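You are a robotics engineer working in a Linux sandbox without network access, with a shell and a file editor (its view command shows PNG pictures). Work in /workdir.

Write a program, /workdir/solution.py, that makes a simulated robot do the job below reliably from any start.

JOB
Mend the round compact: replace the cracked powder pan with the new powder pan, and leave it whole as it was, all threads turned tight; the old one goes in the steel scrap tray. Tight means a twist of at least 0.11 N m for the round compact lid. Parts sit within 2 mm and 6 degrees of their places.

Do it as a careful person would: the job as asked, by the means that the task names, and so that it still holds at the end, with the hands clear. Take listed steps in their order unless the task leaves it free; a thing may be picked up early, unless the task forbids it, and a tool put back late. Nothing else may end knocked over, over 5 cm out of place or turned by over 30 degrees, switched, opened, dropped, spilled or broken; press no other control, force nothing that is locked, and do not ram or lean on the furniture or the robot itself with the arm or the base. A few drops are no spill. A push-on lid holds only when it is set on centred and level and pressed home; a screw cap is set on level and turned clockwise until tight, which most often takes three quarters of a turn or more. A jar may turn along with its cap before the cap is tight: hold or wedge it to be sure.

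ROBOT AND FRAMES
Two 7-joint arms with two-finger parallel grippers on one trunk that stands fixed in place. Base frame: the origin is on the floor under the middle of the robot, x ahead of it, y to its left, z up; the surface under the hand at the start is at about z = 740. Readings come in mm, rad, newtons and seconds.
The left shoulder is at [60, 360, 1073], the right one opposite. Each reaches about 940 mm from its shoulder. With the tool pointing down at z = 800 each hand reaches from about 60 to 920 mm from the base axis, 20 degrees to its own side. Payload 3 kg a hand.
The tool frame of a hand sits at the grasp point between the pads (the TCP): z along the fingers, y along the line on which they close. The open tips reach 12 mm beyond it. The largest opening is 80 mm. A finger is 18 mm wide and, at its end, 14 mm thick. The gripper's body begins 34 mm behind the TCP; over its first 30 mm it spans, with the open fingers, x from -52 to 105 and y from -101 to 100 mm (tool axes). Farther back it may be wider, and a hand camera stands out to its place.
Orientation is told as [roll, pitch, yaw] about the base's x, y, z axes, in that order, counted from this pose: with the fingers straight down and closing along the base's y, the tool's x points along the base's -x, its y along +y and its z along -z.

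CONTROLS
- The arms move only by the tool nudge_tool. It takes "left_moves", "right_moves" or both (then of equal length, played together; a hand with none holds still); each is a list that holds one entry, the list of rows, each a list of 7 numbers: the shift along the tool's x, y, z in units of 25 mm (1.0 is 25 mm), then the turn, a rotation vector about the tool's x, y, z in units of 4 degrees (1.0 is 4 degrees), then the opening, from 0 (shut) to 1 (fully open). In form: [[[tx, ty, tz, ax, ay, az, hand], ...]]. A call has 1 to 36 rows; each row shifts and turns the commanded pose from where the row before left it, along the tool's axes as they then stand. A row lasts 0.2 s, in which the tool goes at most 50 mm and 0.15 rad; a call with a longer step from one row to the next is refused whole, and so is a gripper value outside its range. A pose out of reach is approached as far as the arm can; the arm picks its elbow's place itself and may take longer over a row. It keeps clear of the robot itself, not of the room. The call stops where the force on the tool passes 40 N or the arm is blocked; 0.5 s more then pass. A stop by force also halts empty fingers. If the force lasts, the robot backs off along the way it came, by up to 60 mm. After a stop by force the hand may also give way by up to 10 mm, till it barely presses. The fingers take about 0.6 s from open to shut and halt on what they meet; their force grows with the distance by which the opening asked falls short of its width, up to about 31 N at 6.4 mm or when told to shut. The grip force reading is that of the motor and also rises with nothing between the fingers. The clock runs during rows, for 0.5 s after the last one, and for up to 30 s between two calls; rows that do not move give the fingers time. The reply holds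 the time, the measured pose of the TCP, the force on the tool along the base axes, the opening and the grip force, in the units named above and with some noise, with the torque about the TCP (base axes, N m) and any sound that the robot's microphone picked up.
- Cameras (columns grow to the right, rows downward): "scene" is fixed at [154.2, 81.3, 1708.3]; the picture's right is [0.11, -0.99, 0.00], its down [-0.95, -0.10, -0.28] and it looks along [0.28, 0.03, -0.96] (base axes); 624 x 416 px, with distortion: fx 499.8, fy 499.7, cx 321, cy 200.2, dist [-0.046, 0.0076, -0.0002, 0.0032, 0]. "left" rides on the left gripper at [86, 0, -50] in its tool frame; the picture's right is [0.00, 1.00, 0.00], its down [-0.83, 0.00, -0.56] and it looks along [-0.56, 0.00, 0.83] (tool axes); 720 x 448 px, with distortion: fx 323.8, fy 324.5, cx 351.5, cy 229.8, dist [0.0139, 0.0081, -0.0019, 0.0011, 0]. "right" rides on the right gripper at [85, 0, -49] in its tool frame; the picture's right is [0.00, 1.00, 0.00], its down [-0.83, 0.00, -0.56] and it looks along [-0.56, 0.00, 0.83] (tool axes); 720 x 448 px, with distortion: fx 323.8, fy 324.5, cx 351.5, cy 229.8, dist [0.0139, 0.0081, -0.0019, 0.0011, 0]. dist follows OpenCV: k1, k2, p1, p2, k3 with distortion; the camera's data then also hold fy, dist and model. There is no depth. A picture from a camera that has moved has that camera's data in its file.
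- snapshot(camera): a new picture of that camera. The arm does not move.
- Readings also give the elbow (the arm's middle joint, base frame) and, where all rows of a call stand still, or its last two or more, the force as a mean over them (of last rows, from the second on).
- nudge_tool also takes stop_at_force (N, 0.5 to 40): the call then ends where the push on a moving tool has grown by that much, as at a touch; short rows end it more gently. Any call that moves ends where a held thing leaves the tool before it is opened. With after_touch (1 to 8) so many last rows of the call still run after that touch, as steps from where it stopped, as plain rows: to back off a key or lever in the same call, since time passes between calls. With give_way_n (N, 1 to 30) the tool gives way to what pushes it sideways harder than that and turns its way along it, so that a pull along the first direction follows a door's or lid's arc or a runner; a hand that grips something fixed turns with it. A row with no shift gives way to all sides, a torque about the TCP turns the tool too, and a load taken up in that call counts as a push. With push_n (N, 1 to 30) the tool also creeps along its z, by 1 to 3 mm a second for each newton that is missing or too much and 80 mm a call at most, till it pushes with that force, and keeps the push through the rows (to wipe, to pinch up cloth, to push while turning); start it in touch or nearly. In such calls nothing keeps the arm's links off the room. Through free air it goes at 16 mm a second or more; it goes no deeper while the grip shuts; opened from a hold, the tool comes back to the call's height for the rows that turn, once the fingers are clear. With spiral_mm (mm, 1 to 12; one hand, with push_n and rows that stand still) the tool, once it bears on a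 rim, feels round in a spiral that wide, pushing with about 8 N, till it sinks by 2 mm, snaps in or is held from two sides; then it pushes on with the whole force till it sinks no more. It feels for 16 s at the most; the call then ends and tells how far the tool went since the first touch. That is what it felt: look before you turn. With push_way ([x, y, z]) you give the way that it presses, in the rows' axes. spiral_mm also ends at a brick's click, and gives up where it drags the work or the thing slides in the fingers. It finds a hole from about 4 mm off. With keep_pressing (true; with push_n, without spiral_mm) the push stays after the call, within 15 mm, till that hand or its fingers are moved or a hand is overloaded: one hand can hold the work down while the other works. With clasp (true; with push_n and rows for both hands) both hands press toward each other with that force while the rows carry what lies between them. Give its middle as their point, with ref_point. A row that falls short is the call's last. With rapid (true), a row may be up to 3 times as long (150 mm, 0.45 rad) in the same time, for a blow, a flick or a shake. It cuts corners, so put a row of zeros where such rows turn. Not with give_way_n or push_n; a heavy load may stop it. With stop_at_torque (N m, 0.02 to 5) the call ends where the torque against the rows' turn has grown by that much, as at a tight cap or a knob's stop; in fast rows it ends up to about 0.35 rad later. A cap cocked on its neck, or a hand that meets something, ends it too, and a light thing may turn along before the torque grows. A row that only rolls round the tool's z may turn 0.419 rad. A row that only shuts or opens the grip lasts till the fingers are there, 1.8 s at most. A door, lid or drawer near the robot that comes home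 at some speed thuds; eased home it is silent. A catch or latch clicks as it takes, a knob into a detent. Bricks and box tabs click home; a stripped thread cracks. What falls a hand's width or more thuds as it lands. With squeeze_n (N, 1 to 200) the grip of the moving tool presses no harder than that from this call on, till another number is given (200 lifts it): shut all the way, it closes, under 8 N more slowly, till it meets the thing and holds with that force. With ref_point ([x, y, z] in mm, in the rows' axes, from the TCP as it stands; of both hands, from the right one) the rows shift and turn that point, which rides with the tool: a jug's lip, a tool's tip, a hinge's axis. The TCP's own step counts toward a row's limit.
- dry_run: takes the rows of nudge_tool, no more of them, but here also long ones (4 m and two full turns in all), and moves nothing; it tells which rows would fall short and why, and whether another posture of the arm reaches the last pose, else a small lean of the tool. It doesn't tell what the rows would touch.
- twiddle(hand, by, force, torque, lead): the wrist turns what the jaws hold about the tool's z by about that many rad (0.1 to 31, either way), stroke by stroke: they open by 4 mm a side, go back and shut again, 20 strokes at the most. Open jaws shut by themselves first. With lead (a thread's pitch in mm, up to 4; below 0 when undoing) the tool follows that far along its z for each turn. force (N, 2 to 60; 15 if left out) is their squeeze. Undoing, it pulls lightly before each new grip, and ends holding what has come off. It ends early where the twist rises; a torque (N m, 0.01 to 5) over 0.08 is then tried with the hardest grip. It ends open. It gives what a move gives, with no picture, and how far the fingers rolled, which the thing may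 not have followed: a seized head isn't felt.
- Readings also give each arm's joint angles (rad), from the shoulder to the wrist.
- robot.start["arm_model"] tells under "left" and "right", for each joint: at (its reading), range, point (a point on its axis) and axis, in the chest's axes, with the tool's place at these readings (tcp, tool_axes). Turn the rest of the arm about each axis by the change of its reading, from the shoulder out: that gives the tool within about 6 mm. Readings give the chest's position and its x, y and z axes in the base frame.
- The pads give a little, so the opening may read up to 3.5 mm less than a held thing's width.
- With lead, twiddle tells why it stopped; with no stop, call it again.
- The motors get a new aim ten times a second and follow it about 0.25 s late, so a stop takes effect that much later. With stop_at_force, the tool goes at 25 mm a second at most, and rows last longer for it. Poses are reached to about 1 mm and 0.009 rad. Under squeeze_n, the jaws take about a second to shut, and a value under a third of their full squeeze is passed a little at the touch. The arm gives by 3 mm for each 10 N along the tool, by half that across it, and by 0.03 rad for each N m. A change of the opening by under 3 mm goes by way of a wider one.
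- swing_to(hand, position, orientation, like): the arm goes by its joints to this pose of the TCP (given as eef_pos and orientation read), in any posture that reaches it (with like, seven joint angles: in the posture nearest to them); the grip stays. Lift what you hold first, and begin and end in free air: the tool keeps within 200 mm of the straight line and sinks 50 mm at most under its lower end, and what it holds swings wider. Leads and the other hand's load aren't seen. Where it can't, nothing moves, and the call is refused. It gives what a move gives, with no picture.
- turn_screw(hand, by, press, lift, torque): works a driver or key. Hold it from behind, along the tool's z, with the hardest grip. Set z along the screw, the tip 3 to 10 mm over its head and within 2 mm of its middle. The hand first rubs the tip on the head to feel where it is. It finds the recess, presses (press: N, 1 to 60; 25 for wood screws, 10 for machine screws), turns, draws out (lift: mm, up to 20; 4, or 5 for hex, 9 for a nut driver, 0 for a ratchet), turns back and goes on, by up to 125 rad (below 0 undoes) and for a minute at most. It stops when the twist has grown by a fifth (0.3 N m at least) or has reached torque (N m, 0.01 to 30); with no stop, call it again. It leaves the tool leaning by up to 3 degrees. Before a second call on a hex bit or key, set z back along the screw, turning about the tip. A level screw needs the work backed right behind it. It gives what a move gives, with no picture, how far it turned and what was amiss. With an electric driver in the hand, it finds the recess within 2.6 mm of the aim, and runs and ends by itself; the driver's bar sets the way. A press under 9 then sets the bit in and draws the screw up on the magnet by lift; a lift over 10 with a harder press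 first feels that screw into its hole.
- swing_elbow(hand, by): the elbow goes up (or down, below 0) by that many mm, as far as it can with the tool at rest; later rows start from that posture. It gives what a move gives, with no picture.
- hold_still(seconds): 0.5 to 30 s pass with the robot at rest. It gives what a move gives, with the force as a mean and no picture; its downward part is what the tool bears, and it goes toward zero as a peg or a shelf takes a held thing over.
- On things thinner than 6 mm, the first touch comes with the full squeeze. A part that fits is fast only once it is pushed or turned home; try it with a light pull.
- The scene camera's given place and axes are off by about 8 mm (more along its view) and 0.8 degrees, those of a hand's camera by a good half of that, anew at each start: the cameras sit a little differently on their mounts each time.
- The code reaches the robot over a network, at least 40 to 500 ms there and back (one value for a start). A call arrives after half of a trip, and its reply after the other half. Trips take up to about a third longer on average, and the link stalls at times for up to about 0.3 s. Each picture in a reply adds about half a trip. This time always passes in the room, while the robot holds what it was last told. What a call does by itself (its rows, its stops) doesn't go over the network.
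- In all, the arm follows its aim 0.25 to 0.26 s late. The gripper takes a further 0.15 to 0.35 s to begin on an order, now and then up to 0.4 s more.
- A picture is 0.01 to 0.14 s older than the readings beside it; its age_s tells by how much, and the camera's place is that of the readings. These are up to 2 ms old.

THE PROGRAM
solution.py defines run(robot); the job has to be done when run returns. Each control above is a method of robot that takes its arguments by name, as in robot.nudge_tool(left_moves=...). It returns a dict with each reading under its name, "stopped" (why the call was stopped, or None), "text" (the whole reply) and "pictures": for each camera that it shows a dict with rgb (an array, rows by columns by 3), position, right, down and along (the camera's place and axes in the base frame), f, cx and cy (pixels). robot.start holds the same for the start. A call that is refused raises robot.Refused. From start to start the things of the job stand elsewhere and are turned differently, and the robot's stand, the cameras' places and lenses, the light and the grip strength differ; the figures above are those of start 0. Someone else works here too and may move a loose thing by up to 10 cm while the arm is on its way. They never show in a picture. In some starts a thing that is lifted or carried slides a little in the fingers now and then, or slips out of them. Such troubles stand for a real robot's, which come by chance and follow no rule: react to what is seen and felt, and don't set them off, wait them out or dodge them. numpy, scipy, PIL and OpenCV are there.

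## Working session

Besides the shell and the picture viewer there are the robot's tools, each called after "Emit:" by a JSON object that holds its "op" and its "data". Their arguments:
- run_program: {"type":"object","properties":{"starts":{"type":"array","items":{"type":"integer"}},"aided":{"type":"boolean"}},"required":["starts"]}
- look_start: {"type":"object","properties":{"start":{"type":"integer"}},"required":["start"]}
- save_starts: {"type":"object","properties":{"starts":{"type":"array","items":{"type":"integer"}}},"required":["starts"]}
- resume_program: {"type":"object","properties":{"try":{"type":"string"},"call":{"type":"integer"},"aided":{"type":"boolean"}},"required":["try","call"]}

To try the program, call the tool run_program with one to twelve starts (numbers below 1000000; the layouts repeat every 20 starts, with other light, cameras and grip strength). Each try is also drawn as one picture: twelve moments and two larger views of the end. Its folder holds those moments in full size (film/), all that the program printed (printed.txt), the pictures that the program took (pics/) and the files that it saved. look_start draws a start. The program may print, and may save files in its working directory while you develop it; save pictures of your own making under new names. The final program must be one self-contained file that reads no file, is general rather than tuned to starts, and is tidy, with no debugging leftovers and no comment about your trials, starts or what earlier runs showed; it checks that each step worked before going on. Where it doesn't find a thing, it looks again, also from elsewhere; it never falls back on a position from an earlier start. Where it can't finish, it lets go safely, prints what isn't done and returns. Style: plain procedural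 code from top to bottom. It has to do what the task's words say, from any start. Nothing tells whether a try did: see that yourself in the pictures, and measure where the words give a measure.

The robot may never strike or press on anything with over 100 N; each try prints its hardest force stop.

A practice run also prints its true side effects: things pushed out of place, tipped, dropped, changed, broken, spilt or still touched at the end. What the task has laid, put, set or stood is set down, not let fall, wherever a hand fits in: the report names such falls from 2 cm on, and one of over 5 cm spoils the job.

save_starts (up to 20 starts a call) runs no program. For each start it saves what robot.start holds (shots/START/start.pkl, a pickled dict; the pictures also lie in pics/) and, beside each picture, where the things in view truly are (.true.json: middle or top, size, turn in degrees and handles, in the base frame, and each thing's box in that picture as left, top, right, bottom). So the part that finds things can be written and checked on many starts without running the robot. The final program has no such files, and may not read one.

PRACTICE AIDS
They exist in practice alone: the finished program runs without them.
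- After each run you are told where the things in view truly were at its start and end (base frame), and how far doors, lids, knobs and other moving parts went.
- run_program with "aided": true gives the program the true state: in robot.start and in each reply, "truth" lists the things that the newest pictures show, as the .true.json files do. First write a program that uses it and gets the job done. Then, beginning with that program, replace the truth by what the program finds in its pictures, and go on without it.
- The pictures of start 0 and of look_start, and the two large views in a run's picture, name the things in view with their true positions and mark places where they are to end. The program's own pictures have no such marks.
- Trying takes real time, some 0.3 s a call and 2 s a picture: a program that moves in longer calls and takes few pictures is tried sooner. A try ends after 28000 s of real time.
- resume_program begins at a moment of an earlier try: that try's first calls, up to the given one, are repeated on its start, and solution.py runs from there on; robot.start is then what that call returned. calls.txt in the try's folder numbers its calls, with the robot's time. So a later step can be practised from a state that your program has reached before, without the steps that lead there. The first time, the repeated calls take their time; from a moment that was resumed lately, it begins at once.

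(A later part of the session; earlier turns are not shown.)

```bash
cd /workdir; ls; ls dev; ls runs | tail -20; cat dev/main.py
```

```text
dev
pics
runs
shots
solution.py
start0
aided.py
collect.py
e1.py
e2.py
e3.py
lib0.py
main.py
main_v1.py
mont.py
motion.py
mounts.pkl
out.sh
recmont.py
stats.py
t2.py
t3.py
t4.py
t5.py
t6.py
t7.py
t8.py
tr.sh
trace.py
v1.py
v2.py
v3.py
zoom.py
029_start14
029_start4
029_start8
029_start9
030_start11
030_start14
030_start15
030_start16
030_start17
030_start18
030_start19
030_start4
031_start20
031_start21
031_start22
031_start23
031_start25
031_start26
031_start27
031_start31
"""Mend the round compact: swap its cracked powder pan for the new one.

One hand does the work and finds everything with its own camera. The lid is turned with the
fingertips pressed on its top, so that the same press holds the loose base on the board.
Lengths are in mm, angles in degrees, forces in N. A part's place is the middle of its foot.
"""
from collections import namedtuple
from types import SimpleNamespace

import cv2
import numpy as np
from scipy.optimize import least_squares
from scipy.spatial.transform import Rotation

# seat: height of the foot in the whole compact; grip: TCP over the foot;
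# rim: radius and height of the circle that is measured in pictures (the lid's gold ring);
# below: the part that it goes over; force: what it is pressed home with.
Part = namedtuple("Part", "colour radius height seat grip rim below force")
PARTS = {
    "base": Part("purple", 29.0, 17.0, 0.0, 15.0, (29.1, 11.5), None, None),
    "cracked pan": Part("peach", 20.0, 13.0, 12.0, 18.8, (19.4, 13.0), "base", None),
    "new pan": Part("peach", 20.0, 13.0, 12.0, 18.8, (19.4, 13.0), "base", 6),
    "bezel": Part("gold", 25.0, 13.0, 17.0, 14.5, (24.9, 13.2), "new pan", 14),
    "puff": Part("pink", 21.0, 11.5, 27.0, 17.0, (21.1, 9.3), "bezel", 3),
    "lid": Part("purple", 29.5, 32.3, 12.0, 24.0, (19.2, 32.3), "puff", 6),
}
# Hue, its tolerance and full saturation, with the board taken as neutral grey.
COLOURS = {"purple": (-6, 26, 0.42), "pink": (24, 18, 0.26), "peach": (55, 10, 0.5), "gold": (68, 11, 0.5)}
TABLE, BOARD_THICKNESS, BOARD_HALF = 740.0, 12.0, (165.0, 230.0)
TRAY_HALF, TRAY_FLOOR, TRAY_RIM = (55.0, 55.0), 4.0, 13.0
THREAD_RISE, THREAD_TURN = 3.75, 540.0
TIGHT = (0.21, 0.15)  # N m: the twist aimed at and the least accepted, both over the 0.11 that is asked

TIP = 12.0  # fingertips beyond the TCP
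GIVE = 0.3  # mm that the arm yields for each N along the tool
REACH = 790.0  # from the shoulder, level, with the tool pointing down
HOVER = 85.0  # TCP over the board when the empty hand travels
BEYOND = 55.0  # with the TCP this far past a thing, the camera looks nearly straight down on it
DOWN = np.diag([-1.0, 1.0, -1.0])
UP = np.array([0.0, 0.0, 1.0])
WAYS = np.array([[np.cos(a), np.sin(a), 0.0] for a in np.radians(np.arange(0, 360, 5))])
CELL = 2.5
PLAN = np.mgrid[150:860:CELL, -450:450:CELL, 0:1].transpose(1, 2, 3, 0)[:, :, 0]


class Mishap(Exception):
    """A check failed; the step is begun again."""


def check(holds, otherwise):
    if not holds:
        raise Mishap(otherwise)


def wrap(angle, period=360.0):
    return (angle + period / 2) % period - period / 2


def apart(a, b):
    return np.linalg.norm(a[..., :2] - b[..., :2], axis=-1)


def at_height(point, z):
    return np.array([point[0], point[1], z])


def best(scored):
    return max(scored, key=lambda entry: entry[0])


# ---------------------------------------------------------------- moving

def attitude(yaw, lean=0.0):
    return Rotation.from_euler("yz", [lean, yaw], degrees=True).as_matrix() @ DOWN


def new_arm(robot, side):
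    start, model = robot.start, robot.start["arm_model"][side]
    arm = SimpleNamespace(
        robot=robot, side=side, outward=1 if side == "left" else -1, opening=80.0, held=None, heard="",
        shoulder=np.add(start["chest position"], np.dot(model["point"][0], start["chest axes"])),
        sense=np.sign(model["axis"][6][2]), wrist_range=np.degrees(model["range"][6]),
        yaw=0.0, wrist=np.degrees(start[side + "_joint angles"][6]), mount=np.zeros(6), bias=np.zeros(3))
    read(arm, start)
    return arm


def read(arm, reply):
    side = arm.side
    angles = np.degrees(reply[side + "_orientation"])
    wrist = np.degrees(reply[side + "_joint angles"][6])
    rough = arm.yaw + arm.sense * (wrist - arm.wrist)
    arm.yaw, arm.lean, arm.wrist = rough + wrap(angles[2] - rough), angles[1], wrist
    arm.rot = Rotation.from_euler("xyz", angles, degrees=True).as_matrix() @ DOWN
    arm.pos = np.array(reply[side + "_eef_pos"], float)
    arm.load = reply[side + "_wrist_force"][2]
    arm.twist = reply[side + "_ft_torque"][2]
    arm.width = reply[side + "_gripper_width"]
    arm.heard += " ".join(line for line in reply["text"].splitlines() if line.startswith("heard"))


def holding(arm, name):
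    return -4.0 < arm.width - 2 * PARTS[name].radius < 1.0


def nudge(arm, rows, **options):
    """Play rows of shifts and turns; True if they ran to their end."""
    rows = [[*map(float, row), arm.opening / 80] for row in rows]
    for first in range(0, len(rows), 36):
        reply = arm.robot.nudge_tool(**{arm.side + "_moves": [rows[first:first + 36]]}, **options)
        read(arm, reply)
        check(not arm.held or holding(arm, arm.held), f"the {arm.held} slipped in the fingers or out of them")
        if reply["stopped"]:
            return False
    return True


def stay(arm, rows=1, **options):
    return nudge(arm, np.zeros((rows, 6)), **options)


def shift(arm, by, step=5.0, **options):
    count = max(1, int(np.ceil(np.linalg.norm(by) / step)))
    return nudge(arm, [[*(arm.rot.T @ by / count / 25), 0, 0, 0]] * count, **options)


def roll(arm, by, step, **options):
    """Turn about the vertical, anticlockwise from above for a positive angle."""
    count = int(np.ceil(abs(by) / step))
    return nudge(arm, [[0, 0, 0, 0, 0, -by / count / 4]] * count, **options)


def fly(arm, to, yaw=None, lean=0.0):
    """Go through free air in a straight line, starting and ending gently."""
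    way, turn, tip = np.subtract(to, arm.pos), 0.0 if yaw is None else yaw - arm.yaw, lean - arm.lean
    steps = max(np.linalg.norm(way) / (18 if arm.held else 30), np.hypot(turn, tip) / 7, 1.5)
    share = (1 - np.cos(np.linspace(0, np.pi, int(np.ceil(steps * np.pi / 2)) + 1))) / 2
    frames = [arm.rot] + [attitude(arm.yaw + turn * s, arm.lean + tip * s) for s in share[1:]]
    rows = [[*(a.T @ way * s / 25), *Rotation.from_matrix(a.T @ b).as_rotvec(degrees=True) / 4]
            for a, b, s in zip(frames, frames[1:], np.diff(share))]
    check(nudge(arm, rows), "the arm was stopped on its way")


def travel(arm, to, yaw=None, lean=0.0):
    """Rise first, cross over, sink last."""
    if to[2] > arm.pos[2] + 3:
        fly(arm, at_height(arm.pos, to[2]), lean=arm.lean)
    if to[2] < arm.pos[2] - 30:
        fly(arm, at_height(to, arm.pos[2]), yaw, lean)
    fly(arm, to, yaw, lean)


def settle(arm, to):
    """Work off what the joints' friction leaves of a move."""
    for _ in range(8):
        if apart(to, arm.pos) < 0.6 and abs(to[2] - arm.pos[2]) < 0.7:
            return
        shift(arm, 0.8 * (to - arm.pos))
    check(np.linalg.norm(to - arm.pos) < 2.0, "the arm doesn't reach its aim")


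def sink(arm, to):
    check(shift(arm, to - arm.pos, step=3.0, stop_at_force=4), "something is in the hand's way")
    settle(arm, to)


def touch(arm, lowest):
    check(not shift(arm, (lowest - arm.pos[2]) * UP, step=1.25, stop_at_force=2.5), "the hand met nothing below")


def press(arm, force):
    for _ in range(4):
        stay(arm, 5, push_n=force)
        if arm.load > 0.7 * force - 1:
            return
    raise Mishap("the hand finds nothing to press on")


def ease(arm):
    if arm.load > 2:
        shift(arm, (GIVE * arm.load + 1) * UP)


def let_go(arm, opening):
    """Open by stages, so that no pad drags the part along."""
    width, arm.held = arm.width, None
    ease(arm)
    for stage in (width - 2, width + 2, width + 6, opening):
        arm.opening = float(np.clip(stage, 0, 80))
        stay(arm)


def wrist_span(arm):
    low, high = sorted(arm.yaw + arm.sense * (arm.wrist_range - arm.wrist))
    return low + 14, high - 14


# ---------------------------------------------------------------- seeing

def look(arm):
    """Take a picture and balance it on its commonest pale tint, which is the board's."""
    picture = arm.robot.snapshot(camera=arm.side)["pictures"][arm.side]
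    rgb = cv2.GaussianBlur(picture["rgb"].astype(np.float32), (0, 0), 0.8) + 2
    some = rgb[::3, ::3].reshape(-1, 3)
    tints = np.log(some[:, [0, 2]] / some[:, 1:2])
    counts = cv2.GaussianBlur(np.histogram2d(*tints.T, bins=40, range=[[-0.25, 0.25]] * 2)[0], (0, 0), 1.5)
    common = (np.array(np.unravel_index(counts.argmax(), counts.shape)) + 0.5) / 80 - 0.25
    red, green, blue = cv2.split(rgb / np.median(some[abs(tints - common).max(1) < 0.04], axis=0))
    light, chroma = (red + green + blue) / 3, (red - green) + 1j * (red + green - 2 * blue) / 3 ** 0.5
    view = SimpleNamespace(picture=picture, light=light, yellow=chroma.imag, tint=chroma / light)
    pose_camera(view, arm.mount, arm.bias)
    return view


def pose_camera(view, mount, bias):
    axes = np.transpose([view.picture[key] for key in ("right", "down", "along")])
    view.eye = view.picture["position"] - bias + axes @ mount[:3]
    view.axes = axes @ Rotation.from_rotvec(mount[3:], degrees=True).as_matrix()


def sample(view, image, points, unseen=0.0):
    """The image's values where these points of the room appear in it."""
    lens = view.picture
    x, y, depth = np.moveaxis((points - view.eye) @ view.axes, -1, 0)
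    x, y = x / np.maximum(depth, 1), y / np.maximum(depth, 1)
    k1, k2, p1, p2, k3 = lens["dist"]
    s = np.minimum(x * x + y * y, 4)
    radial = 1 + s * (k1 + s * (k2 + s * k3))
    column = lens["cx"] + lens["f"] * (x * radial + 2 * p1 * x * y + p2 * (s + 2 * x * x))
    row = lens["cy"] + lens["fy"] * (y * radial + p1 * (s + 2 * y * y) + 2 * p2 * x * y)
    return cv2.remap(image.astype(np.float32), column.astype(np.float32), row.astype(np.float32),
                     cv2.INTER_LINEAR, borderValue=unseen)


def colour(view, name, most=1.0):
    hue, tolerance, saturation = COLOURS[PARTS[name].colour]
    off = abs(np.angle(view.tint * np.exp(-1j * np.radians(hue)), deg=True))
    return np.clip(abs(view.tint) / saturation, 0, most) * np.clip(2 - 2 * off / tolerance, 0, 1)


def walls(view, name, places, ways, radius):
    """Where a part's own colour runs on down a wall that faces the camera."""
    return ((places - view.eye) @ ways.T + radius < 0) & (PARTS[name].colour != "peach")


def match(view, name, places):
    """Of many places, the one where the part's outline stands out best, and how well (0 to 1)."""
    part, ways, image = PARTS[name], WAYS[::3], colour(view, name)
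    radius, height = (part.radius, part.height - 2) if name == "lid" else part.rim
    heights = np.where(walls(view, name, places, ways, radius), 0.0, height)
    outline = places[:, None] + radius * ways + heights[..., None] * UP
    face = places[:, None] + radius * (0.85 if name == "bezel" else 0.45) * ways + height * UP
    inside, outside, filled = (sample(view, image, points).mean(1)
                               for points in (outline - 2.5 * ways, outline + 2.5 * ways, face))
    scores = (inside - outside) * np.sqrt(filled)
    return scores.max(), places[scores.argmax()]


def rim_rays(view, name, place, reach):
    """Lines of sight, in the camera's axes, to where the part's rim crosses spokes from its supposed middle."""
    radius, height = PARTS[name].rim
    circle, steps = place + height * UP + radius * WAYS, np.arange(-reach - 1.25, reach + 1.3, 0.25)
    image = view.yellow if name == "lid" else colour(view, name, most=1.4)
    profile = sample(view, image, circle[:, None] + WAYS[:, None] * steps[:, None], np.nan)
    inner, middle, outer = profile[:, :-10], profile[:, 5:-5], profile[:, 10:]
    edge = np.nan_to_num(5 * np.minimum(middle - inner, middle - outer) if name == "lid" else inner - outer)
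    near_peak = abs(np.arange(edge.shape[1]) - edge.argmax(1)[:, None]) < 7
    weights = np.clip(edge - 0.5 * edge.max(1, keepdims=True), 0, None) * near_peak
    offsets = weights @ steps[5:-5] / (weights.sum(1) + 1e-9)
    seen = (edge.max(1) > 0.3) & ((name == "lid") | ~walls(view, name, place, WAYS, radius))
    return ((circle + WAYS * offsets[:, None])[seen] - view.eye) @ view.axes


def misses(view, name, rays, place):
    radius, height = PARTS[name].rim
    ways = rays @ view.axes.T
    return apart(view.eye + ways * (place[2] + height - view.eye[2]) / ways[:, 2:], place) - radius


def fit(view, name, guess, free=2):
    """The place that puts the rim on its edges, moving the first `free` coordinates; else None."""
    place = np.array(guess, float)
    for reach in (6, 3, 1.5):
        rays = rim_rays(view, name, place, reach)
        if len(rays) < 14:
            return None
        place[:free] = least_squares(lambda p: misses(view, name, rays, np.r_[p, place[free:]]),
                                     place[:free], loss="cauchy", f_scale=0.4).x
    return place if np.sum(abs(misses(view, name, rays, place)) < 0.6) >= 14 else None


def is_cracked(view, place):
    """Whether dark lines cross the powder of the pan at this place."""
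    rings = place + PARTS["new pan"].height * UP + np.arange(4, 16)[:, None, None] * WAYS
    light = sample(view, view.light, rings)
    return np.mean(light < 0.85 * np.median(light, axis=1, keepdims=True)) > 0.08


def inset(points, box):
    """How far points lie inside a rectangle, given as middle, yaw and half sizes."""
    middle, yaw, half = box
    along = (points[..., :2] - middle[:2]) @ attitude(yaw)[:2, :2]
    return (half - abs(along)).min(-1)


def best_box(evidence, half, inner, outer, yaws):
    """The rectangle in a plan with most evidence in one band of insets and least in another."""
    size = int((np.hypot(*half) - outer[0]) / CELL)
    cells = np.mgrid[-size:size + 1, -size:size + 1].transpose(1, 2, 0) * CELL
    found = []
    for yaw in yaws:
        depth = inset(cells, (np.zeros(2), yaw, half))
        pro, contra = [(depth > low) & (depth < high) for low, high in (inner, outer)]
        scores = cv2.filter2D(evidence, -1, pro / pro.sum() - contra / contra.sum(), borderType=cv2.BORDER_CONSTANT)
        found.append((scores.max(), (PLAN.reshape(-1, 3)[scores.argmax()], yaw, half)))
    return best(found)


def spot_tray(view, bench):
    light = np.log(sample(view, view.light, PLAN + (bench.top + TRAY_RIM) * UP, np.nan))
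    lines = np.clip(np.nan_to_num(np.hypot(*np.gradient(light))) / 0.1, 0, 1) * (inset(PLAN, bench.board) > -15)
    return best_box(lines.astype(np.float32), TRAY_HALF, (-2, 11), (-17, -7), range(0, 90, 4))


# ---------------------------------------------------------------- finding

def in_base(bench, name):
    return apart(bench.at[name], bench.at["base"]) < 10


def note(bench, name, place):
< truncated lines 386-476 >
...             return at_height(tray[0], bench.top + TRAY_FLOOR)
    raise Mishap("the scrap tray wasn't found")


def survey(arms, ahead, height):
    """Find the board, the compact, the new pan and the tray from high up, with both cameras."""
    views, top = [], TABLE + BOARD_THICKNESS
    for arm in arms:
        travel(arm, [ahead, 190 * arm.outward, height], 0, 24)
        views.append(look(arm))
    grey = sum(sample(view, np.where(abs(view.tint) < 0.15, 1, -1), PLAN + top * UP) for view in views)
    board_score, board = best_box(grey.clip(-1, 1), BOARD_HALF, (0, 40), (-25, 0), range(-90, 90, 3))
    check(board_score > 1.0, "the board wasn't seen")
    bench = SimpleNamespace(top=top, board=board, taken=[], snapped=False)
    places = PLAN[inset(PLAN, board) > 0] + top * UP
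    tray_score, bench.tray = best(spot_tray(view, bench) for view in views)
    lid_score, lid = best(match(view, "lid", places + PARTS["lid"].seat * UP) for view in views)
    pan_score, pan = best(match(view, "new pan", places) for view in views)
    check(min(tray_score, lid_score, pan_score) > 0.3, "the compact, the new pan and the tray weren't all seen")
    bench.at = {name: at_height(lid, top + part.seat) for name, part in PARTS.items()}
    bench.at["new pan"] = pan
    return bench


def calibrate(arm, bench):
    """Solve for how the camera sits on the hand, from views of the lid's ring; then feel the lid's height."""
    views, rays, tools = [], [], []
    for yaw, lean, ahead, aside, height in ((0, 0, 0, 0, 150), (0, 22, 0, 0, 100), (0, 0, 40, 35, 75),
                                            (90, 0, 0, -35, 75), (170, 0, 30, 0, 80), (90, -12, 30, 0, 85)):
        yaw *= -arm.outward
        travel(arm, at_height(bench.at["lid"] + attitude(yaw) @ [-ahead, aside, 0], bench.top + height), yaw, lean)
        view = look(arm)
        guess = search(view, bench, "lid", 40)
        place = None if guess is None else fit(view, "lid", guess, free=3)
        check(place is not None, "the compact wasn't where it had been")
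        if not views:
            note(bench, "lid", at_height(place, bench.at["lid"][2]))
        views.append(view)
        rays.append(rim_rays(view, "lid", place, 2))
        tools.append((np.c_[arm.rot, np.eye(3)[:, :2]], view.picture["position"] - arm.pos))
    # The camera's given place and the tool's reading differ by a small constant in the base frame.
    terms, offsets = (np.concatenate(column) for column in zip(*tools))
    bias = np.append(np.linalg.lstsq(terms, offsets, rcond=None)[0][3:], 0)

    def errors(unknown):
        for view in views:
            pose_camera(view, unknown[:6], bias)
        return [misses(view, "lid", ray, unknown[6:]) for view, ray in zip(views, rays)]

    solved = least_squares(lambda unknown: np.concatenate(errors(unknown)), np.r_[np.zeros(6), bench.at["lid"]],
                           loss="soft_l1", f_scale=0.2).x
    check(max(np.median(abs(error)) for error in errors(solved)) < 0.35, "the views of the compact don't agree")
    mount, lid = solved[:6], solved[6:]
    felt = feel_top(arm, "lid", lid, arm.yaw)
    check(abs(felt - lid[2]) < 4, "the lid wasn't felt where it was seen")
    arm.mount, arm.bias, bench.top = mount, bias + (lid[2] - felt) * UP, felt - PARTS["lid"].seat
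    bench.at = {name: at_height(there, bench.top) if name == "new pan" else
                at_height(lid, bench.top + PARTS[name].seat) for name, there in bench.at.items()}


# ---------------------------------------------------------------- handling

def feel_top(arm, name, place, yaw, doubt=6):
    """Stand the fingertips on a part's top; gives the height of its foot."""
    over = PARTS[name].height + TIP
    arm.opening = 34 if name == "bezel" else 26
    travel(arm, at_height(place, max(arm.pos[2], place[2] + over + 12)), yaw)
    sink(arm, at_height(place, min(arm.pos[2], place[2] + over + doubt)))
    touch(arm, place[2] + over - doubt)
    return arm.pos[2] - over


def pick(arm, bench, name, level):
    """Grip a part that has just been found, and lift it. One that lies askew is felt for first."""
    part, place = PARTS[name], bench.at[name]
    yaw = clear_yaw(arm, bench, name, place, 18 if level else 50)
    if not level:
        place = at_height(place, max(feel_top(arm, name, place, yaw, doubt=40) - 5, bench.top))
        fly(arm, arm.pos + 15 * UP)
    arm.opening = min(2 * part.radius + (16 if level else 26), 80)
    travel(arm, at_height(place, arm.pos[2]), yaw)
    settle(arm, at_height(place, arm.pos[2]))
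    if level:
        sink(arm, place + part.grip * UP)
    else:
        shift(arm, place + part.grip * UP - arm.pos, step=1.25, stop_at_force=2.5)
    before, arm.opening = arm.pos, 0.0
    if name == "bezel" and level and in_base(bench, name):
        # Barely shut, the tips slide down to the base's neck and hold the base while the bezel is pulled.
        stay(arm, squeeze_n=3)
        stay(arm, 10, push_n=14)
        stay(arm, 2, squeeze_n=200)
        shift(arm, (GIVE * arm.load + 3) * UP, step=2.5)
        place, bench.snapped = place + 2 * UP, False
    else:
        stay(arm, squeeze_n=200)
    check(holding(arm, name), f"the fingers closed to {arm.width:.0f} mm, which isn't the {name}")
    arm.held = name
    arm.offset = arm.rot.T @ ((place if level else at_height(place, bench.top)) - arm.pos) * [1, 0, 1]
    fly(arm, at_height(before, carrying_height(arm, bench)))


def carry(arm, bench, place, yaw):
    """Bring the held part over a place; gives the TCP's position for setting it there."""
    goal = place - attitude(yaw) @ arm.offset
    travel(arm, at_height(goal, carrying_height(arm, bench)), yaw)
    return goal


def release(arm, bench, height, spare=16):
    """Open, see that the part stayed between the pads, and rise."""
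    name = arm.held
    bench.at[name] = place = at_height(arm.pos + arm.rot @ arm.offset, height)
    for _ in range(3):
        let_go(arm, 2 * PARTS[name].radius + spare)
        _, seen = match(look(arm), name, place + np.outer(np.arange(-10, 11), arm.rot[:, 1]))
        if apart(seen, place) < spare / 2 - 1:
            break
        arm.opening = 0.0
        stay(arm)
    else:
        let_go(arm, 80)
    fly(arm, at_height(arm.pos, bench.top + HOVER))


def set_down(arm, bench, place, spare=16):
    """Lower the held part until it rests, and let go. Where it rests too soon, nothing is parked again."""
    goal = carry(arm, bench, place, clear_yaw(arm, bench, arm.held, place))
    if shift(arm, goal + 9 * UP - arm.pos, step=3.0, stop_at_force=4):
        touch(arm, place[2] + TIP - 3)
    if arm.pos[2] > goal[2] + 6:
        bench.taken.append(place)
    release(arm, bench, place[2], spare)


def park(arm, bench):
    """Set the held part down on a roomy place of the board near the base."""
    others = [there for name, there in bench.at.items() if name != arm.held]
    room = [apart(PLAN, there) - 30 for there in others + bench.taken]
    room += [-inset(PLAN, bench.tray), inset(PLAN, bench.board) + 10, REACH - apart(PLAN, arm.shoulder)]
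    worth = np.minimum(np.min(room, axis=0), 72) - 0.12 * apart(PLAN, bench.at["base"])
    set_down(arm, bench, at_height(PLAN.reshape(-1, 3)[worth.argmax()], bench.top))


def recover(arm, bench):
    """After a mishap: set down what is still held, open and rise."""
    name = arm.held
    if name and holding(arm, name):
        park(arm, bench)
    elif name:
        bench.at[name], arm.held = at_height(arm.pos, bench.top), None
    elif arm.opening == 0:
        let_go(arm, max(arm.width + 16, 26))
    fly(arm, at_height(arm.pos, max(arm.pos[2], bench.top + HOVER)), lean=arm.lean)


# ---------------------------------------------------------------- the steps of the job

def stand_on_lid(arm, bench, end):
    """Put the fingertips on the lid with the wrist at one end of its span; gives the turn that is free."""
    fly(arm, at_height(bench.at["lid"], arm.pos[2]))
    span = wrist_span(arm)
    feel_top(arm, "lid", bench.at["lid"], span[end])
    return span[1] - span[0]


def lid_rise(arm, bench):
    """With the fingertips on the lid: how far it stands over its closed height."""
    return arm.pos[2] - TIP - PARTS["lid"].height - bench.top - PARTS["lid"].seat


def unscrew(arm, bench):
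    turned = 0.0
    for _ in range(5):
        free, begun = stand_on_lid(arm, bench, 0), arm.yaw
        if lid_rise(arm, bench) < 0.6:
            press(arm, 28)
            roll(arm, 36, 6, push_n=28)
        roll(arm, begun + free - arm.yaw, 14, push_n=16)
        turned += arm.yaw - begun
        rise = lid_rise(arm, bench)
        print("unscrew", round(turned), round(rise, 1))
        ease(arm)
        check(find(arm, bench, "lid") and in_base(bench, "lid"), "the lid isn't level on the base")
        if turned > THREAD_TURN + 40 and rise > THREAD_RISE - 0.8:
            return
    raise Mishap("the lid doesn't come up")


def take_off(arm, bench, name):
    """See to it that a part lies level on the board, well clear of the base."""
    for _ in range(4):
        level = find(arm, bench, name)
        if level and apart(bench.at[name], bench.at["base"]) > 72:
            return
        if name == "lid" and level and in_base(bench, name):
            unscrew(arm, bench)
        pick(arm, bench, name, level)
        park(arm, bench)
    raise Mishap(f"the {name} doesn't come to lie on the board")


def scrap(arm, bench, name):
    for _ in range(4):
        middle = find_tray(arm, bench)
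        level = find(arm, bench, name)
        if level and inset(bench.at[name], bench.tray) > 22:
            return
        pick(arm, bench, name, level)
        set_down(arm, bench, middle, spare=10)
    raise Mishap(f"the {name} doesn't come to lie in the tray")


def sits_right(arm, bench, name):
    """Whether a part is in its seat: the pan by sight, the bezel by its snap, the puff by touch."""
    if not (find(arm, bench, name) and in_base(bench, name)):
        return False
    place = bench.at[name]
    if name == "new pan":
        base = fit(bench.view, "base", at_height(place, bench.top))
        print("centred", name, None if base is None else (place - base).round(1))
        return base is not None and apart(place, base) < 1.5
    if name == "puff":
        felt = feel_top(arm, name, place, arm.yaw)
        print("felt", name, round(felt - place[2], 1))
        return felt - place[2] < 0.8
    return name != "bezel" or bench.snapped


def seat(arm, bench, name):
    """Set a part over the one below it and press it home."""
    part, below = PARTS[name], PARTS[name].below
    check(find(arm, bench, name), f"the {name} doesn't lie level")
    pick(arm, bench, name, True)
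    check(find(arm, bench, below) and in_base(bench, below), f"the {below} isn't in its place")
    height = bench.top + part.seat + (THREAD_RISE if name == "lid" else 0)
    goal = carry(arm, bench, at_height(bench.at[below], height), arm.yaw)
    settle(arm, at_height(goal, arm.pos[2]))
    sink(arm, at_height(goal, bench.at[below][2] + PARTS[below].height + 3 + arm.offset[2]))
    arm.heard = ""
    touch(arm, goal[2] - 6)
    print("touched", name, (arm.pos - goal).round(1))
    press(arm, part.force)
    proud = arm.pos[2] - goal[2]
    print("pressed", name, (arm.pos - goal).round(1), arm.heard)
    if name == "bezel":
        bench.snapped = "snap" in arm.heard
    if proud > 1.5 and "snap" not in arm.heard:
        ease(arm)
        raise Mishap(f"the {name} stands {proud:.1f} mm too high")
    release(arm, bench, height)


def put_in(arm, bench, name):
    """Put a part in its seat; first the one below it, if that has been knocked out of place."""
    below = PARTS[name].below
    take_off(arm, bench, name)
    if below != "base" and not sits_right(arm, bench, below):
        put_in(arm, bench, below)
    seat(arm, bench, name)
    check(sits_right(arm, bench, name), f"the {name} doesn't sit right")


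def close(arm, bench, name):
    put_in(arm, bench, name)
    for _ in range(5):
        free = stand_on_lid(arm, bench, 1)
        lowest = arm.yaw - free
        press(arm, 16)
        runs_on = roll(arm, 90 - free, 9, push_n=16, stop_at_torque=0.07)
        print("screw", round(arm.yaw - lowest), round(lid_rise(arm, bench), 1))
        if not runs_on:
            for twist in TIGHT:
                press(arm, 30)
                rise = lid_rise(arm, bench)
                check(rise < 1.0, f"the lid jams {rise:.1f} mm too high")
                stopped = not roll(arm, -45, 1.5, push_n=30, stop_at_torque=twist)
                print("tight", twist, stopped, arm.twist, round(arm.yaw - lowest), round(rise, 1))
                if stopped:
                    ease(arm)
                    return
        ease(arm)
        check(sits_right(arm, bench, name), "the lid isn't level on the base")
    raise Mishap("the lid doesn't get tight")


def prepare(arms):
    """Look the place over, choose the nearer arm and calibrate its camera."""
    for ahead, height in ((480, 1070), (400, 1120), (560, 1120), (480, 1020)):
        try:
            bench = survey(arms, ahead, height)
            things = np.array([bench.at["base"], bench.at["new pan"], bench.tray[0]])
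            arm, idle = sorted(arms, key=lambda one: apart(things, one.shoulder).max())
            fly(idle, [380, 480 * idle.outward, 1070], 0)
            calibrate(arm, bench)
            return arm, bench
        except Mishap as trouble:
            print(f"Mishap: {trouble}.")
    raise Mishap("the things of the job weren't found")


def attempt(arm, bench, step, name):
    for left in range(5, -1, -1):
        try:
            return step(arm, bench, name)
        except (Mishap, arm.robot.Refused) as trouble:
            print(f"Mishap: {trouble}.")
            for _ in range(3):
                try:
                    recover(arm, bench)
                    break
                except (Mishap, arm.robot.Refused) as more:
                    print(f"Mishap: {more}.")
            check(left and not arm.held, trouble)


def run(robot):
    steps = [("take off the lid", take_off, "lid"),
             ("take out the puff", take_off, "puff"),
             ("take off the bezel", take_off, "bezel"),
             ("put the cracked pan in the tray", scrap, "cracked pan"),
             ("put in the new pan", put_in, "new pan"),
             ("snap on the bezel", put_in, "bezel"),
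             ("put in the puff", put_in, "puff"),
             ("screw the lid tight", close, "lid")]
    try:
        arm, bench = prepare([new_arm(robot, side) for side in ("left", "right")])
        while steps:
            attempt(arm, bench, *steps[0][1:])
            steps.pop(0)
        travel(arm, at_height(arm.pos, bench.top + 150))
        print("The compact is mended and the cracked pan is in the scrap tray.")
    except (Mishap, robot.Refused) as trouble:
        print(f"Stopped: {trouble}. Not done: {', '.join(step[0] for step in steps) or 'lifting the hand clear'}.")
```

```bash
cd /workdir; cat dev/trace.py; cat dev/tr.sh; cat dev/recmont.py; cat dev/t8.py
```

```text
# ======== development trace
import pickle, sys as _sys, random as _random
DROP = 0.0
_log = open("trace.txt", "w"); _rec = []; _T = {}
_print = print
def print(*a):
    _print(*a, file=_log, flush=True)
    if str(a[0]).startswith(("Mishap", "Stopped", "The compact", "DROP")): _print(*a)
class _Robot:
    def __init__(self, robot):
        self.r = robot; self.start = robot.start; self.Refused = robot.Refused; self.n = 0; self.dropped = None
        self.rng = _random.Random(str(robot.start["left_eef_pos"]) + str(DROP))
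    def who(self):
        f = _sys._getframe(2); names = []
        while f and f.f_code.co_name not in ("attempt", "run"): names.append(f.f_code.co_name); f = f.f_back
        return ">".join(n for n in names[::-1] if n != "nudge")
    def nudge_tool(self, **k):
        side = "left" if "left_moves" in k else "right"; arm = _arms[side]; who = self.who()
        rows = k[side + "_moves"][0]
        if arm.held and who.endswith("travel>fly") and len(rows) > 3 and self.rng.random() < DROP:
            cut = self.rng.randrange(0, len(rows) - 2)
            rows = rows[:cut] + [r[:6] + [min(1, (arm.width + 12) / 80)] for r in rows[cut:cut + 3]]
            self.r.nudge_tool(**{side + "_moves": [rows]}); self.n += 1; self.dropped = arm.held
            k = {side + "_moves": [[[0] * 7]]}
        self.n += 1; rep = self.r.nudge_tool(**k); self.last = rep
        if arm.held and not self.dropped and rep[side + "_gripper_width"] < 30: self.dropped = arm.held
        extra = [l[:110] for l in rep["text"].split("\n") if not l.startswith(("left_", "right_", "chest", "time_s", "right joints", "left joints"))]
        _print("  ", self.n, who, rep["time_s"], rep[side + "_eef_pos"], round(np.degrees(rep[side + "_orientation"][2])), "F", rep[side + "_wrist_force"], "T", rep[side + "_ft_torque"][2], "w", rep[side + "_gripper_width"], rep[side + "_finger_force"], *extra, file=_log, flush=True)
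        return rep
    def snapshot(self, camera):
        self.n += 1; rep = self.r.snapshot(camera=camera); arm = _arms[camera]
        now = {x["name"]: x for x in rep.get("truth") or [] if "centre" in x and ("pan" in x["name"] or "round" in x["name"] or x["name"] in ("gold bezel", "powder puff", "steel scrap tray"))}
        for k, x in now.items():
            if k not in _T or np.linalg.norm(np.subtract(x["centre"], _T[k]["centre"])) > 1.8 or x["tilt"] != _T[k]["tilt"]:
                _print("      truth", k, x["centre"], "tilt", x["tilt"], file=_log)
            if self.dropped and _named(k, self.dropped):
                print("DROP", self.dropped, x["centre"], "tilt", x["tilt"], "call", self.n); self.dropped = None
            if arm.held and _named(k, arm.held):
                _print("      in hand", arm.held, (arm.rot.T @ (x["centre"] - arm.pos - PARTS[arm.held].height / 2 * UP) - arm.offset).round(), "tilt", x["tilt"], file=_log)
        _T.update(now); p = dict(rep["pictures"][camera]); p["rgb"] = cv2.imencode(".png", p["rgb"])[1]
        _rec.append(dict(n=self.n, tag=self.who(), side=camera, pic=p, truth=dict(_T), mount=arm.mount, bias=arm.bias, pos=arm.pos, rot=arm.rot, held=arm.held))
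        _print("  ", self.n, self.who(), "picture", len(_rec) - 1, file=_log, flush=True)
        return rep
def _named(k, name): return k.endswith(name.split()[-1]) and name.split()[0] in k
_arms = {}; _new_arm = new_arm; _note = note; _run = run
def new_arm(robot, side): _arms[side] = _new_arm(robot, side); return _arms[side]
def note(bench, name, place):
    t = [x for k, x in _T.items() if _named(k, name)]
    _print("      note", name, place.round(1), "err", (place - [*t[0]["centre"][:2], t[0]["foot_top_z"][0]]).round(1) if t else "", file=_log); _note(bench, name, place)
def run(robot):
    try: _run(_Robot(robot))
    finally: pickle.dump(_rec, open("rec.pkl", "wb"))
#!/bin/bash
# tr.sh run from to : condensed trace
awk -v a=$2 -v b=$3 '{ if ($1 ~ /^[0-9]+$/) n=$1; if (n>=a && n<=b) print }' runs/*$1/trace.txt | grep -v "^   [0-9]* .*\(settle\|let_go\)" | sed -e 's/stopped in row \([0-9]*\) ([a-z]* hand): the \(force\|torque\).*/STOP\1/' -e 's/take_off>//; s/put_in>//; s/look_down>//; s/lift_out>//' | cut -c1-170
import sys,pickle,cv2,numpy as np
run,idx,cols=sys.argv[1],sys.argv[2],int(sys.argv[3])
sc=float(sys.argv[4]) if len(sys.argv)>4 else 0.7
import glob
R=pickle.load(open(glob.glob(f'runs/*{run}/rec.pkl')[-1],'rb'))
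if idx=='l':
    print([(i,r['tag']) for i,r in enumerate(R)]); sys.exit()
ims=[]
for i in eval(idx):
    rgb=R[i]['pic']['rgb']
    if rgb.ndim<3: rgb=cv2.imdecode(rgb,1)
    im=cv2.resize(np.ascontiguousarray(rgb[:,:,::-1]),None,fx=sc,fy=sc,interpolation=cv2.INTER_AREA)
    cv2.putText(im,f"{i} {R[i]['tag'][-50:]}",(4,14),0,0.45,(0,255,255),1); ims.append(im)
while len(ims)%cols: ims.append(ims[0]*0)
cv2.imwrite('pics/v.png',np.vstack([np.hstack(ims[i:i+cols]) for i in range(0,len(ims),cols)]))
import sys,pickle,glob,collections,time
sys.path.insert(0,'dev')
from main import *
NAMES={'base':'round compact base','lid':'round compact lid','puff':'powder puff','bezel':'gold bezel','cracked pan':'cracked powder pan','new pan':'new powder pan'}
def mkview(r):
    p=dict(r['pic']); p['rgb']=cv2.imdecode(p['rgb'],1)
    arm=SimpleNamespace(side='s',mount=r['mount'],bias=r['bias'],robot=SimpleNamespace(snapshot=lambda camera:{'pictures':{'s':p}}))
    return look(arm)
def foot(t): return np.array([*t['centre'][:2],t['foot_top_z'][0]])
def mkbench(r):
    T=r['truth']; b=SimpleNamespace(top=752.1,board=(np.array([500.,0,0]),0,(400,450)))
    t=T['steel scrap tray']; b.tray=(np.array(t['centre']),t['yaw'],TRAY_HALF)
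    b.at={k:foot(T[v]) for k,v in NAMES.items() if v in T}
    return b
if __name__=='__main__':
  D=collections.defaultdict(list)
  for f in sorted(glob.glob(sys.argv[1])):
    R=pickle.load(open(f,'rb')); tr=open(f.replace('rec.pkl','trace.txt')).read().split('\n')
    for li,l in enumerate(tr):
        if 'look_down>look picture' not in l and 'find>look picture' not in l: continue
        if li+1>=len(tr) or 'note' not in tr[li+1]: continue
        i=int(l.split()[-1]); name=tr[li+1].split('note ')[1].split(' [')[0]; r=R[i]
        if not r['mount'].any() or NAMES[name] not in r['truth']: continue
        v=mkview(r); b=mkbench(r); t=r['truth'][NAMES[name]]; tp=foot(t)
        if apart(tp,r['pos'])>70: continue
        g=search(v,b,name,12)
        sc=-1 if g is None else match(v,name,g[None])[0]
        fr=None if g is None else fit(v,name,g,3)
        p=measure(v,b,name,g)
        g2=search(v,b,name,140)
        cr=np.nan
        if 'pan' in name:
            rings = tp + 13 * UP + np.arange(4, 16)[:, None, None] * WAYS
            light = sample(v, v.light, rings); cr=np.mean(light < 0.85 * np.median(light, axis=1, keepdims=True))
        if p is None or t['tilt']>3 or apart(p,tp)>1.3 or g2 is None or apart(g2,tp)>6: print(f[5:16],i,name,'tilt',t['tilt'],'score %.2f'%sc,None if g is None else (g-tp).round(),None if fr is None else (fr-tp).round(1),None if p is None else (p-tp).round(1), None if g2 is None else (g2-tp).round())
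        else: D[name,int(round(tp[2]/4)*4)].append([sc,fr[2]-tp[2],*(r['rot'].T@at_height(p-tp,0))[:2],cr])
  np.set_printoptions(precision=2,suppress=True,linewidth=200)
  for k,v in sorted(D.items()):
    v=np.array(v); print(k,len(v),'mean',v.mean(0),'min',v.min(0),'max',v.max(0))
```

```bash
cd /workdir; sed -n 322,425p dev/main.py; cp dev/main.py dev/main_v2.py; cat dev/main.py dev/trace.py > solution.py
```

```text
    return best_box(lines.astype(np.float32), TRAY_HALF, (-2, 11), (-17, -7), range(0, 90, 4))


# ---------------------------------------------------------------- finding

def in_base(bench, name):
    return apart(bench.at[name], bench.at["base"]) < 10


def note(bench, name, place):
    """Record a part's place. If it is at the height of its seat, the base and all in it are there too."""
    if abs(place[2] - bench.top - PARTS[name].seat) < 4:
        for other in [other for other in bench.at if in_base(bench, other)]:
            bench.at[other] = at_height(place, bench.at[other][2])
    bench.at[name] = place


def search(view, bench, name, within):
    """Roughly where a part shows, within this distance of its last place; None if it doesn't."""
    last, hue = bench.at[name], COLOURS[PARTS[name].colour][0]
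    places = PLAN[(apart(PLAN, last) < within) & (inset(PLAN, bench.board) > -20)]
    for other, there in bench.at.items():
        if abs(COLOURS[PARTS[other].colour][0] - hue) < 20 and apart(there, last) > 35:
            places = places[apart(places, there) > 25]
    if not len(places):
        return None
    score, guess = best(match(view, name, places + (bench.top + z) * UP) for z in range(0, 31, 6))
    return guess if score > 0.35 else None


def measure(view, bench, name, guess):
    """The exact place of a part that lies level on the board, in the tray or in its seat; else None."""
    place = None if guess is None else fit(view, name, guess, free=3)
    if place is None:
        return None
    seat = bench.top + PARTS[name].seat
    levels = (bench.top + (TRAY_FLOOR if inset(place, bench.tray) > 0 else 0),
              np.clip(place[2], seat, seat + (THREAD_RISE if name == "lid" else 0)))
    level = min(levels, key=lambda z: abs(z - place[2]))
    return fit(view, name, at_height(place, level)) if abs(level - place[2]) < 5.5 else None


def clear_yaw(arm, bench, name, place, room=18):
    """The smallest turn of the hand that leaves room for the fingers and keeps the arm within reach."""
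    def cost(yaw):
        frame = attitude(yaw)
        spread = np.outer([-1, 1], PARTS[name].radius + np.array([15, 25, 35])).ravel()
        fingers = place + spread[:, None] * frame[:, 1]
        gaps = [apart(fingers, there).min() - PARTS[other].radius for other, there in bench.at.items()
                if other != name and apart(there, place) > 10]
        gaps.append(abs(inset(fingers, bench.tray)).min() + 5)
        stretch = apart(place - BEYOND * frame[:, 0], arm.shoulder) - REACH
        return max(0, room - min(gaps)) + max(0, stretch) + abs(yaw) / 100
    return min(-arm.outward * np.arange(-30, 151, 15), key=cost)


def carrying_height(arm, bench):
    if not arm.held:
        return bench.top + HOVER
    return max(there[2] + PARTS[name].height for name, there in bench.at.items() if name != arm.held) + 8 + arm.offset[2]


def find(arm, bench, name):
    """Look at a part from right above it, searching the board if it is gone. True if it lies level."""
    lookouts = [(bench.at[name], 0, 200), (bench.board[0], 0, 300), (bench.board[0], -90 * arm.outward, 300)]
    for _ in range(8):
        last = bench.at[name]
        yaw = clear_yaw(arm, bench, name, last)
        travel(arm, at_height(last - BEYOND * attitude(yaw)[:, 0], carrying_height(arm, bench)), yaw)
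        view = bench.view = look(arm)
        place = measure(view, bench, name, search(view, bench, name, 12))
        if place is not None:
            seen = name if "pan" not in name else "cracked pan" if is_cracked(view, place) else "new pan"
            if seen == name:
                note(bench, name, place)
                return True
            bench.at[name], bench.at[seen] = bench.at[seen], place
            continue
        guess = search(view, bench, name, 140)
        if guess is not None and apart(guess, last) < 12:
            bench.at[name] = guess
            return False
        while guess is None and lookouts:
            over, yaw, height = lookouts.pop(0)
            travel(arm, at_height(over, bench.top + height), yaw, 20)
            guess = search(look(arm), bench, name, 600)
        if guess is None:
            break
        bench.at[name] = guess
    raise Mishap(f"the {name} wasn't found")


def find_tray(arm, bench):
    for over, height in ((bench.tray[0], 130), (bench.tray[0], 200), (bench.board[0], 300), (None, 130)):
        over = bench.tray[0] if over is None else over
        travel(arm, at_height(over, bench.top + height), 0, 10)
        score, tray = spot_tray(look(arm), bench)
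        if score > 0.3:
            bench.tray = tray
            if apart(tray[0], over) < 30:
                return at_height(tray[0], bench.top + TRAY_FLOOR)
    raise Mishap("the scrap tray wasn't found")
```

```bash
cd /workdir; for s in 20 21 25 27 23; do echo == $s; cat runs/031_start$s/printed.txt | cut -c1-200 | head -20; done; python3 dev/recmont.py 031_start20 l 1 | cut -c1-3000
```

```text
== 20
Mishap: the lid slipped in the fingers or out of them.
DROP lid [356.0, -73.0, 768.0] tilt 180 call 71
Mishap: the lid slipped in the fingers or out of them.
DROP lid [350.0, -80.0, 768.0] tilt 180 call 94
Mishap: the lid slipped in the fingers or out of them.
DROP lid [346.0, -83.0, 768.0] tilt 180 call 169
Mishap: the lid doesn't come to lie on the board.
Mishap: the lid slipped in the fingers or out of them.
DROP lid [487.0, -17.0, 768.0] tilt 180 call 319
Mishap: the lid slipped in the fingers or out of them.
Stopped: the lid slipped in the fingers or out of them. Not done: take off the lid, take out the puff, take off the bezel, put the cracked pan in the tray, put in the new pan, snap on the bezel, put i
== 21
Mishap: the lid slipped in the fingers or out of them.
DROP lid [464.0, -72.0, 768.0] tilt 180 call 66
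Mishap: the lid slipped in the fingers or out of them.
DROP lid [461.0, -73.0, 768.0] tilt 180 call 120
Mishap: the lid slipped in the fingers or out of them.
DROP lid [461.0, -73.0, 768.0] tilt 180 call 131
Mishap: the lid slipped in the fingers or out of them.
DROP lid [459.0, -74.0, 768.0] tilt 180 call 191
Mishap: the lid slipped in the fingers or out of them.
DROP lid [459.0, -73.0, 768.0] tilt 180 call 206
Mishap: the lid slipped in the fingers or out of them.
Stopped: the lid slipped in the fingers or out of them. Not done: take off the lid, take out the puff, take off the bezel, put the cracked pan in the tray, put in the new pan, snap on the bezel, put i
== 25
Mishap: the bezel slipped in the fingers or out of them.
DROP bezel [523.0, 40.0, 771.0] tilt 33 call 123
Mishap: the fingers closed to 6 mm, which isn't the bezel.
Mishap: something is in the hand's way.
Mishap: the new pan stands 3.9 mm too high.
Mishap: the new pan slipped in the fingers or out of them.
DROP new pan [534.0, -31.0, 758.0] tilt 0 call 240
Mishap: the new pan slipped in the fingers or out of them.
DROP new pan [541.0, 13.0, 758.0] tilt 0 call 276
Mishap: the new pan slipped in the fingers or out of them.
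Mishap: the arm was stopped on its way.
DROP new pan [529.0, -70.0, 758.0] tilt 0 call 311
Mishap: the new pan slipped in the fingers or out of them.
DROP new pan [538.0, 21.0, 758.0] tilt 0 call 325
Mishap: the bezel slipped in the fingers or out of them.
DROP bezel [565.0, 39.0, 776.0] tilt 52 call 389
Mishap: the bezel slipped in the fingers or out of them.
DROP bezel [610.0, 68.0, 758.0] tilt 0 call 413
Mishap: the bezel slipped in the fingers or out of them.
DROP bezel [618.0, 113.0, 758.0] tilt 0 call 455
== 27
Mishap: the new pan slipped in the fingers or out of them.
DROP new pan [478.0, -51.0, 768.0] tilt 33 call 187
Mishap: the lid slipped in the fingers or out of them.
DROP lid [535.0, 24.0, 777.0] tilt 158 call 361
Mishap: the lid slipped in the fingers or out of them.
DROP lid [496.0, 72.0, 768.0] tilt 180 call 422
Mishap: the lid slipped in the fingers or out of them.
DROP lid [492.0, 71.0, 768.0] tilt 180 call 439
Mishap: the lid doesn't come to lie on the board.
Mishap: the lid slipped in the fingers or out of them.
DROP lid [495.0, 68.0, 768.0] tilt 180 call 604
Mishap: the lid slipped in the fingers or out of them.
Stopped: the lid slipped in the fingers or out of them. Not done: screw the lid tight.
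== 23
Mishap: the cracked pan slipped in the fingers or out of them.
DROP cracked pan [440.0, 125.0, 762.0] tilt 0 call 138
Mishap: the puff slipped in the fingers or out of them.
DROP puff [511.0, -15.0, 757.0] tilt 0 call 227
Mishap: the puff slipped in the fingers or out of them.
DROP puff [496.0, 10.0, 771.0] tilt 54 call 272
Mishap: the puff wasn't found.
Mishap: the puff wasn't found.
Mishap: the puff wasn't found.
Mishap: the puff wasn't found.
Stopped: the puff wasn't found. Not done: put in the puff, screw the lid tight.
[(0, 'prepare>survey>look'), (1, 'prepare>survey>look'), (2, 'prepare>calibrate>look'), (3, 'prepare>calibrate>look'), (4, 'prepare>calibrate>look'), (5, 'prepare>calibrate>look'), (6, 'prepare>calibrate>look'), (7, 'prepare>calibrate>look'), (8, 'take_off>find>look'), (9, 'take_off>unscrew>find>look'), (10, 'take_off>unscrew>find>look'), (11, 'take_off>find>look'), (12, 'take_off>find>look'), (13, 'take_off>find>look'), (14, 'take_off>park>set_down>release>look'), (15, 'take_off>find>look'), (16, 'take_off>park>set_down>release>look'), (17, 'take_off>find>look'), (18, 'take_off>park>set_down>release>look'), (19, 'take_off>find>look'), (20, 'take_off>find>look'), (21, 'take_off>park>set_down>release>look'), (22, 'take_off>find>look'), (23, 'take_off>park>set_down>release>look'), (24, 'take_off>find>look'), (25, 'take_off>park>set_down>release>look'), (26, 'take_off>find>look'), (27, 'take_off>park>set_down>release>look'), (28, 'take_off>find>look'), (29, 'take_off>park>set_down>release>look'), (30, 'take_off>find>look'), (31, 'take_off>park>set_down>release>look'), (32, 'take_off>find>look'), (33, 'take_off>find>look'), (34, 'take_off>park>set_down>release>look'), (35, 'take_off>find>look'), (36, 'take_off>park>set_down>release>look'), (37, 'take_off>find>look'),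 (38, 'take_off>park>set_down>release>look'), (39, 'take_off>find>look')]
```

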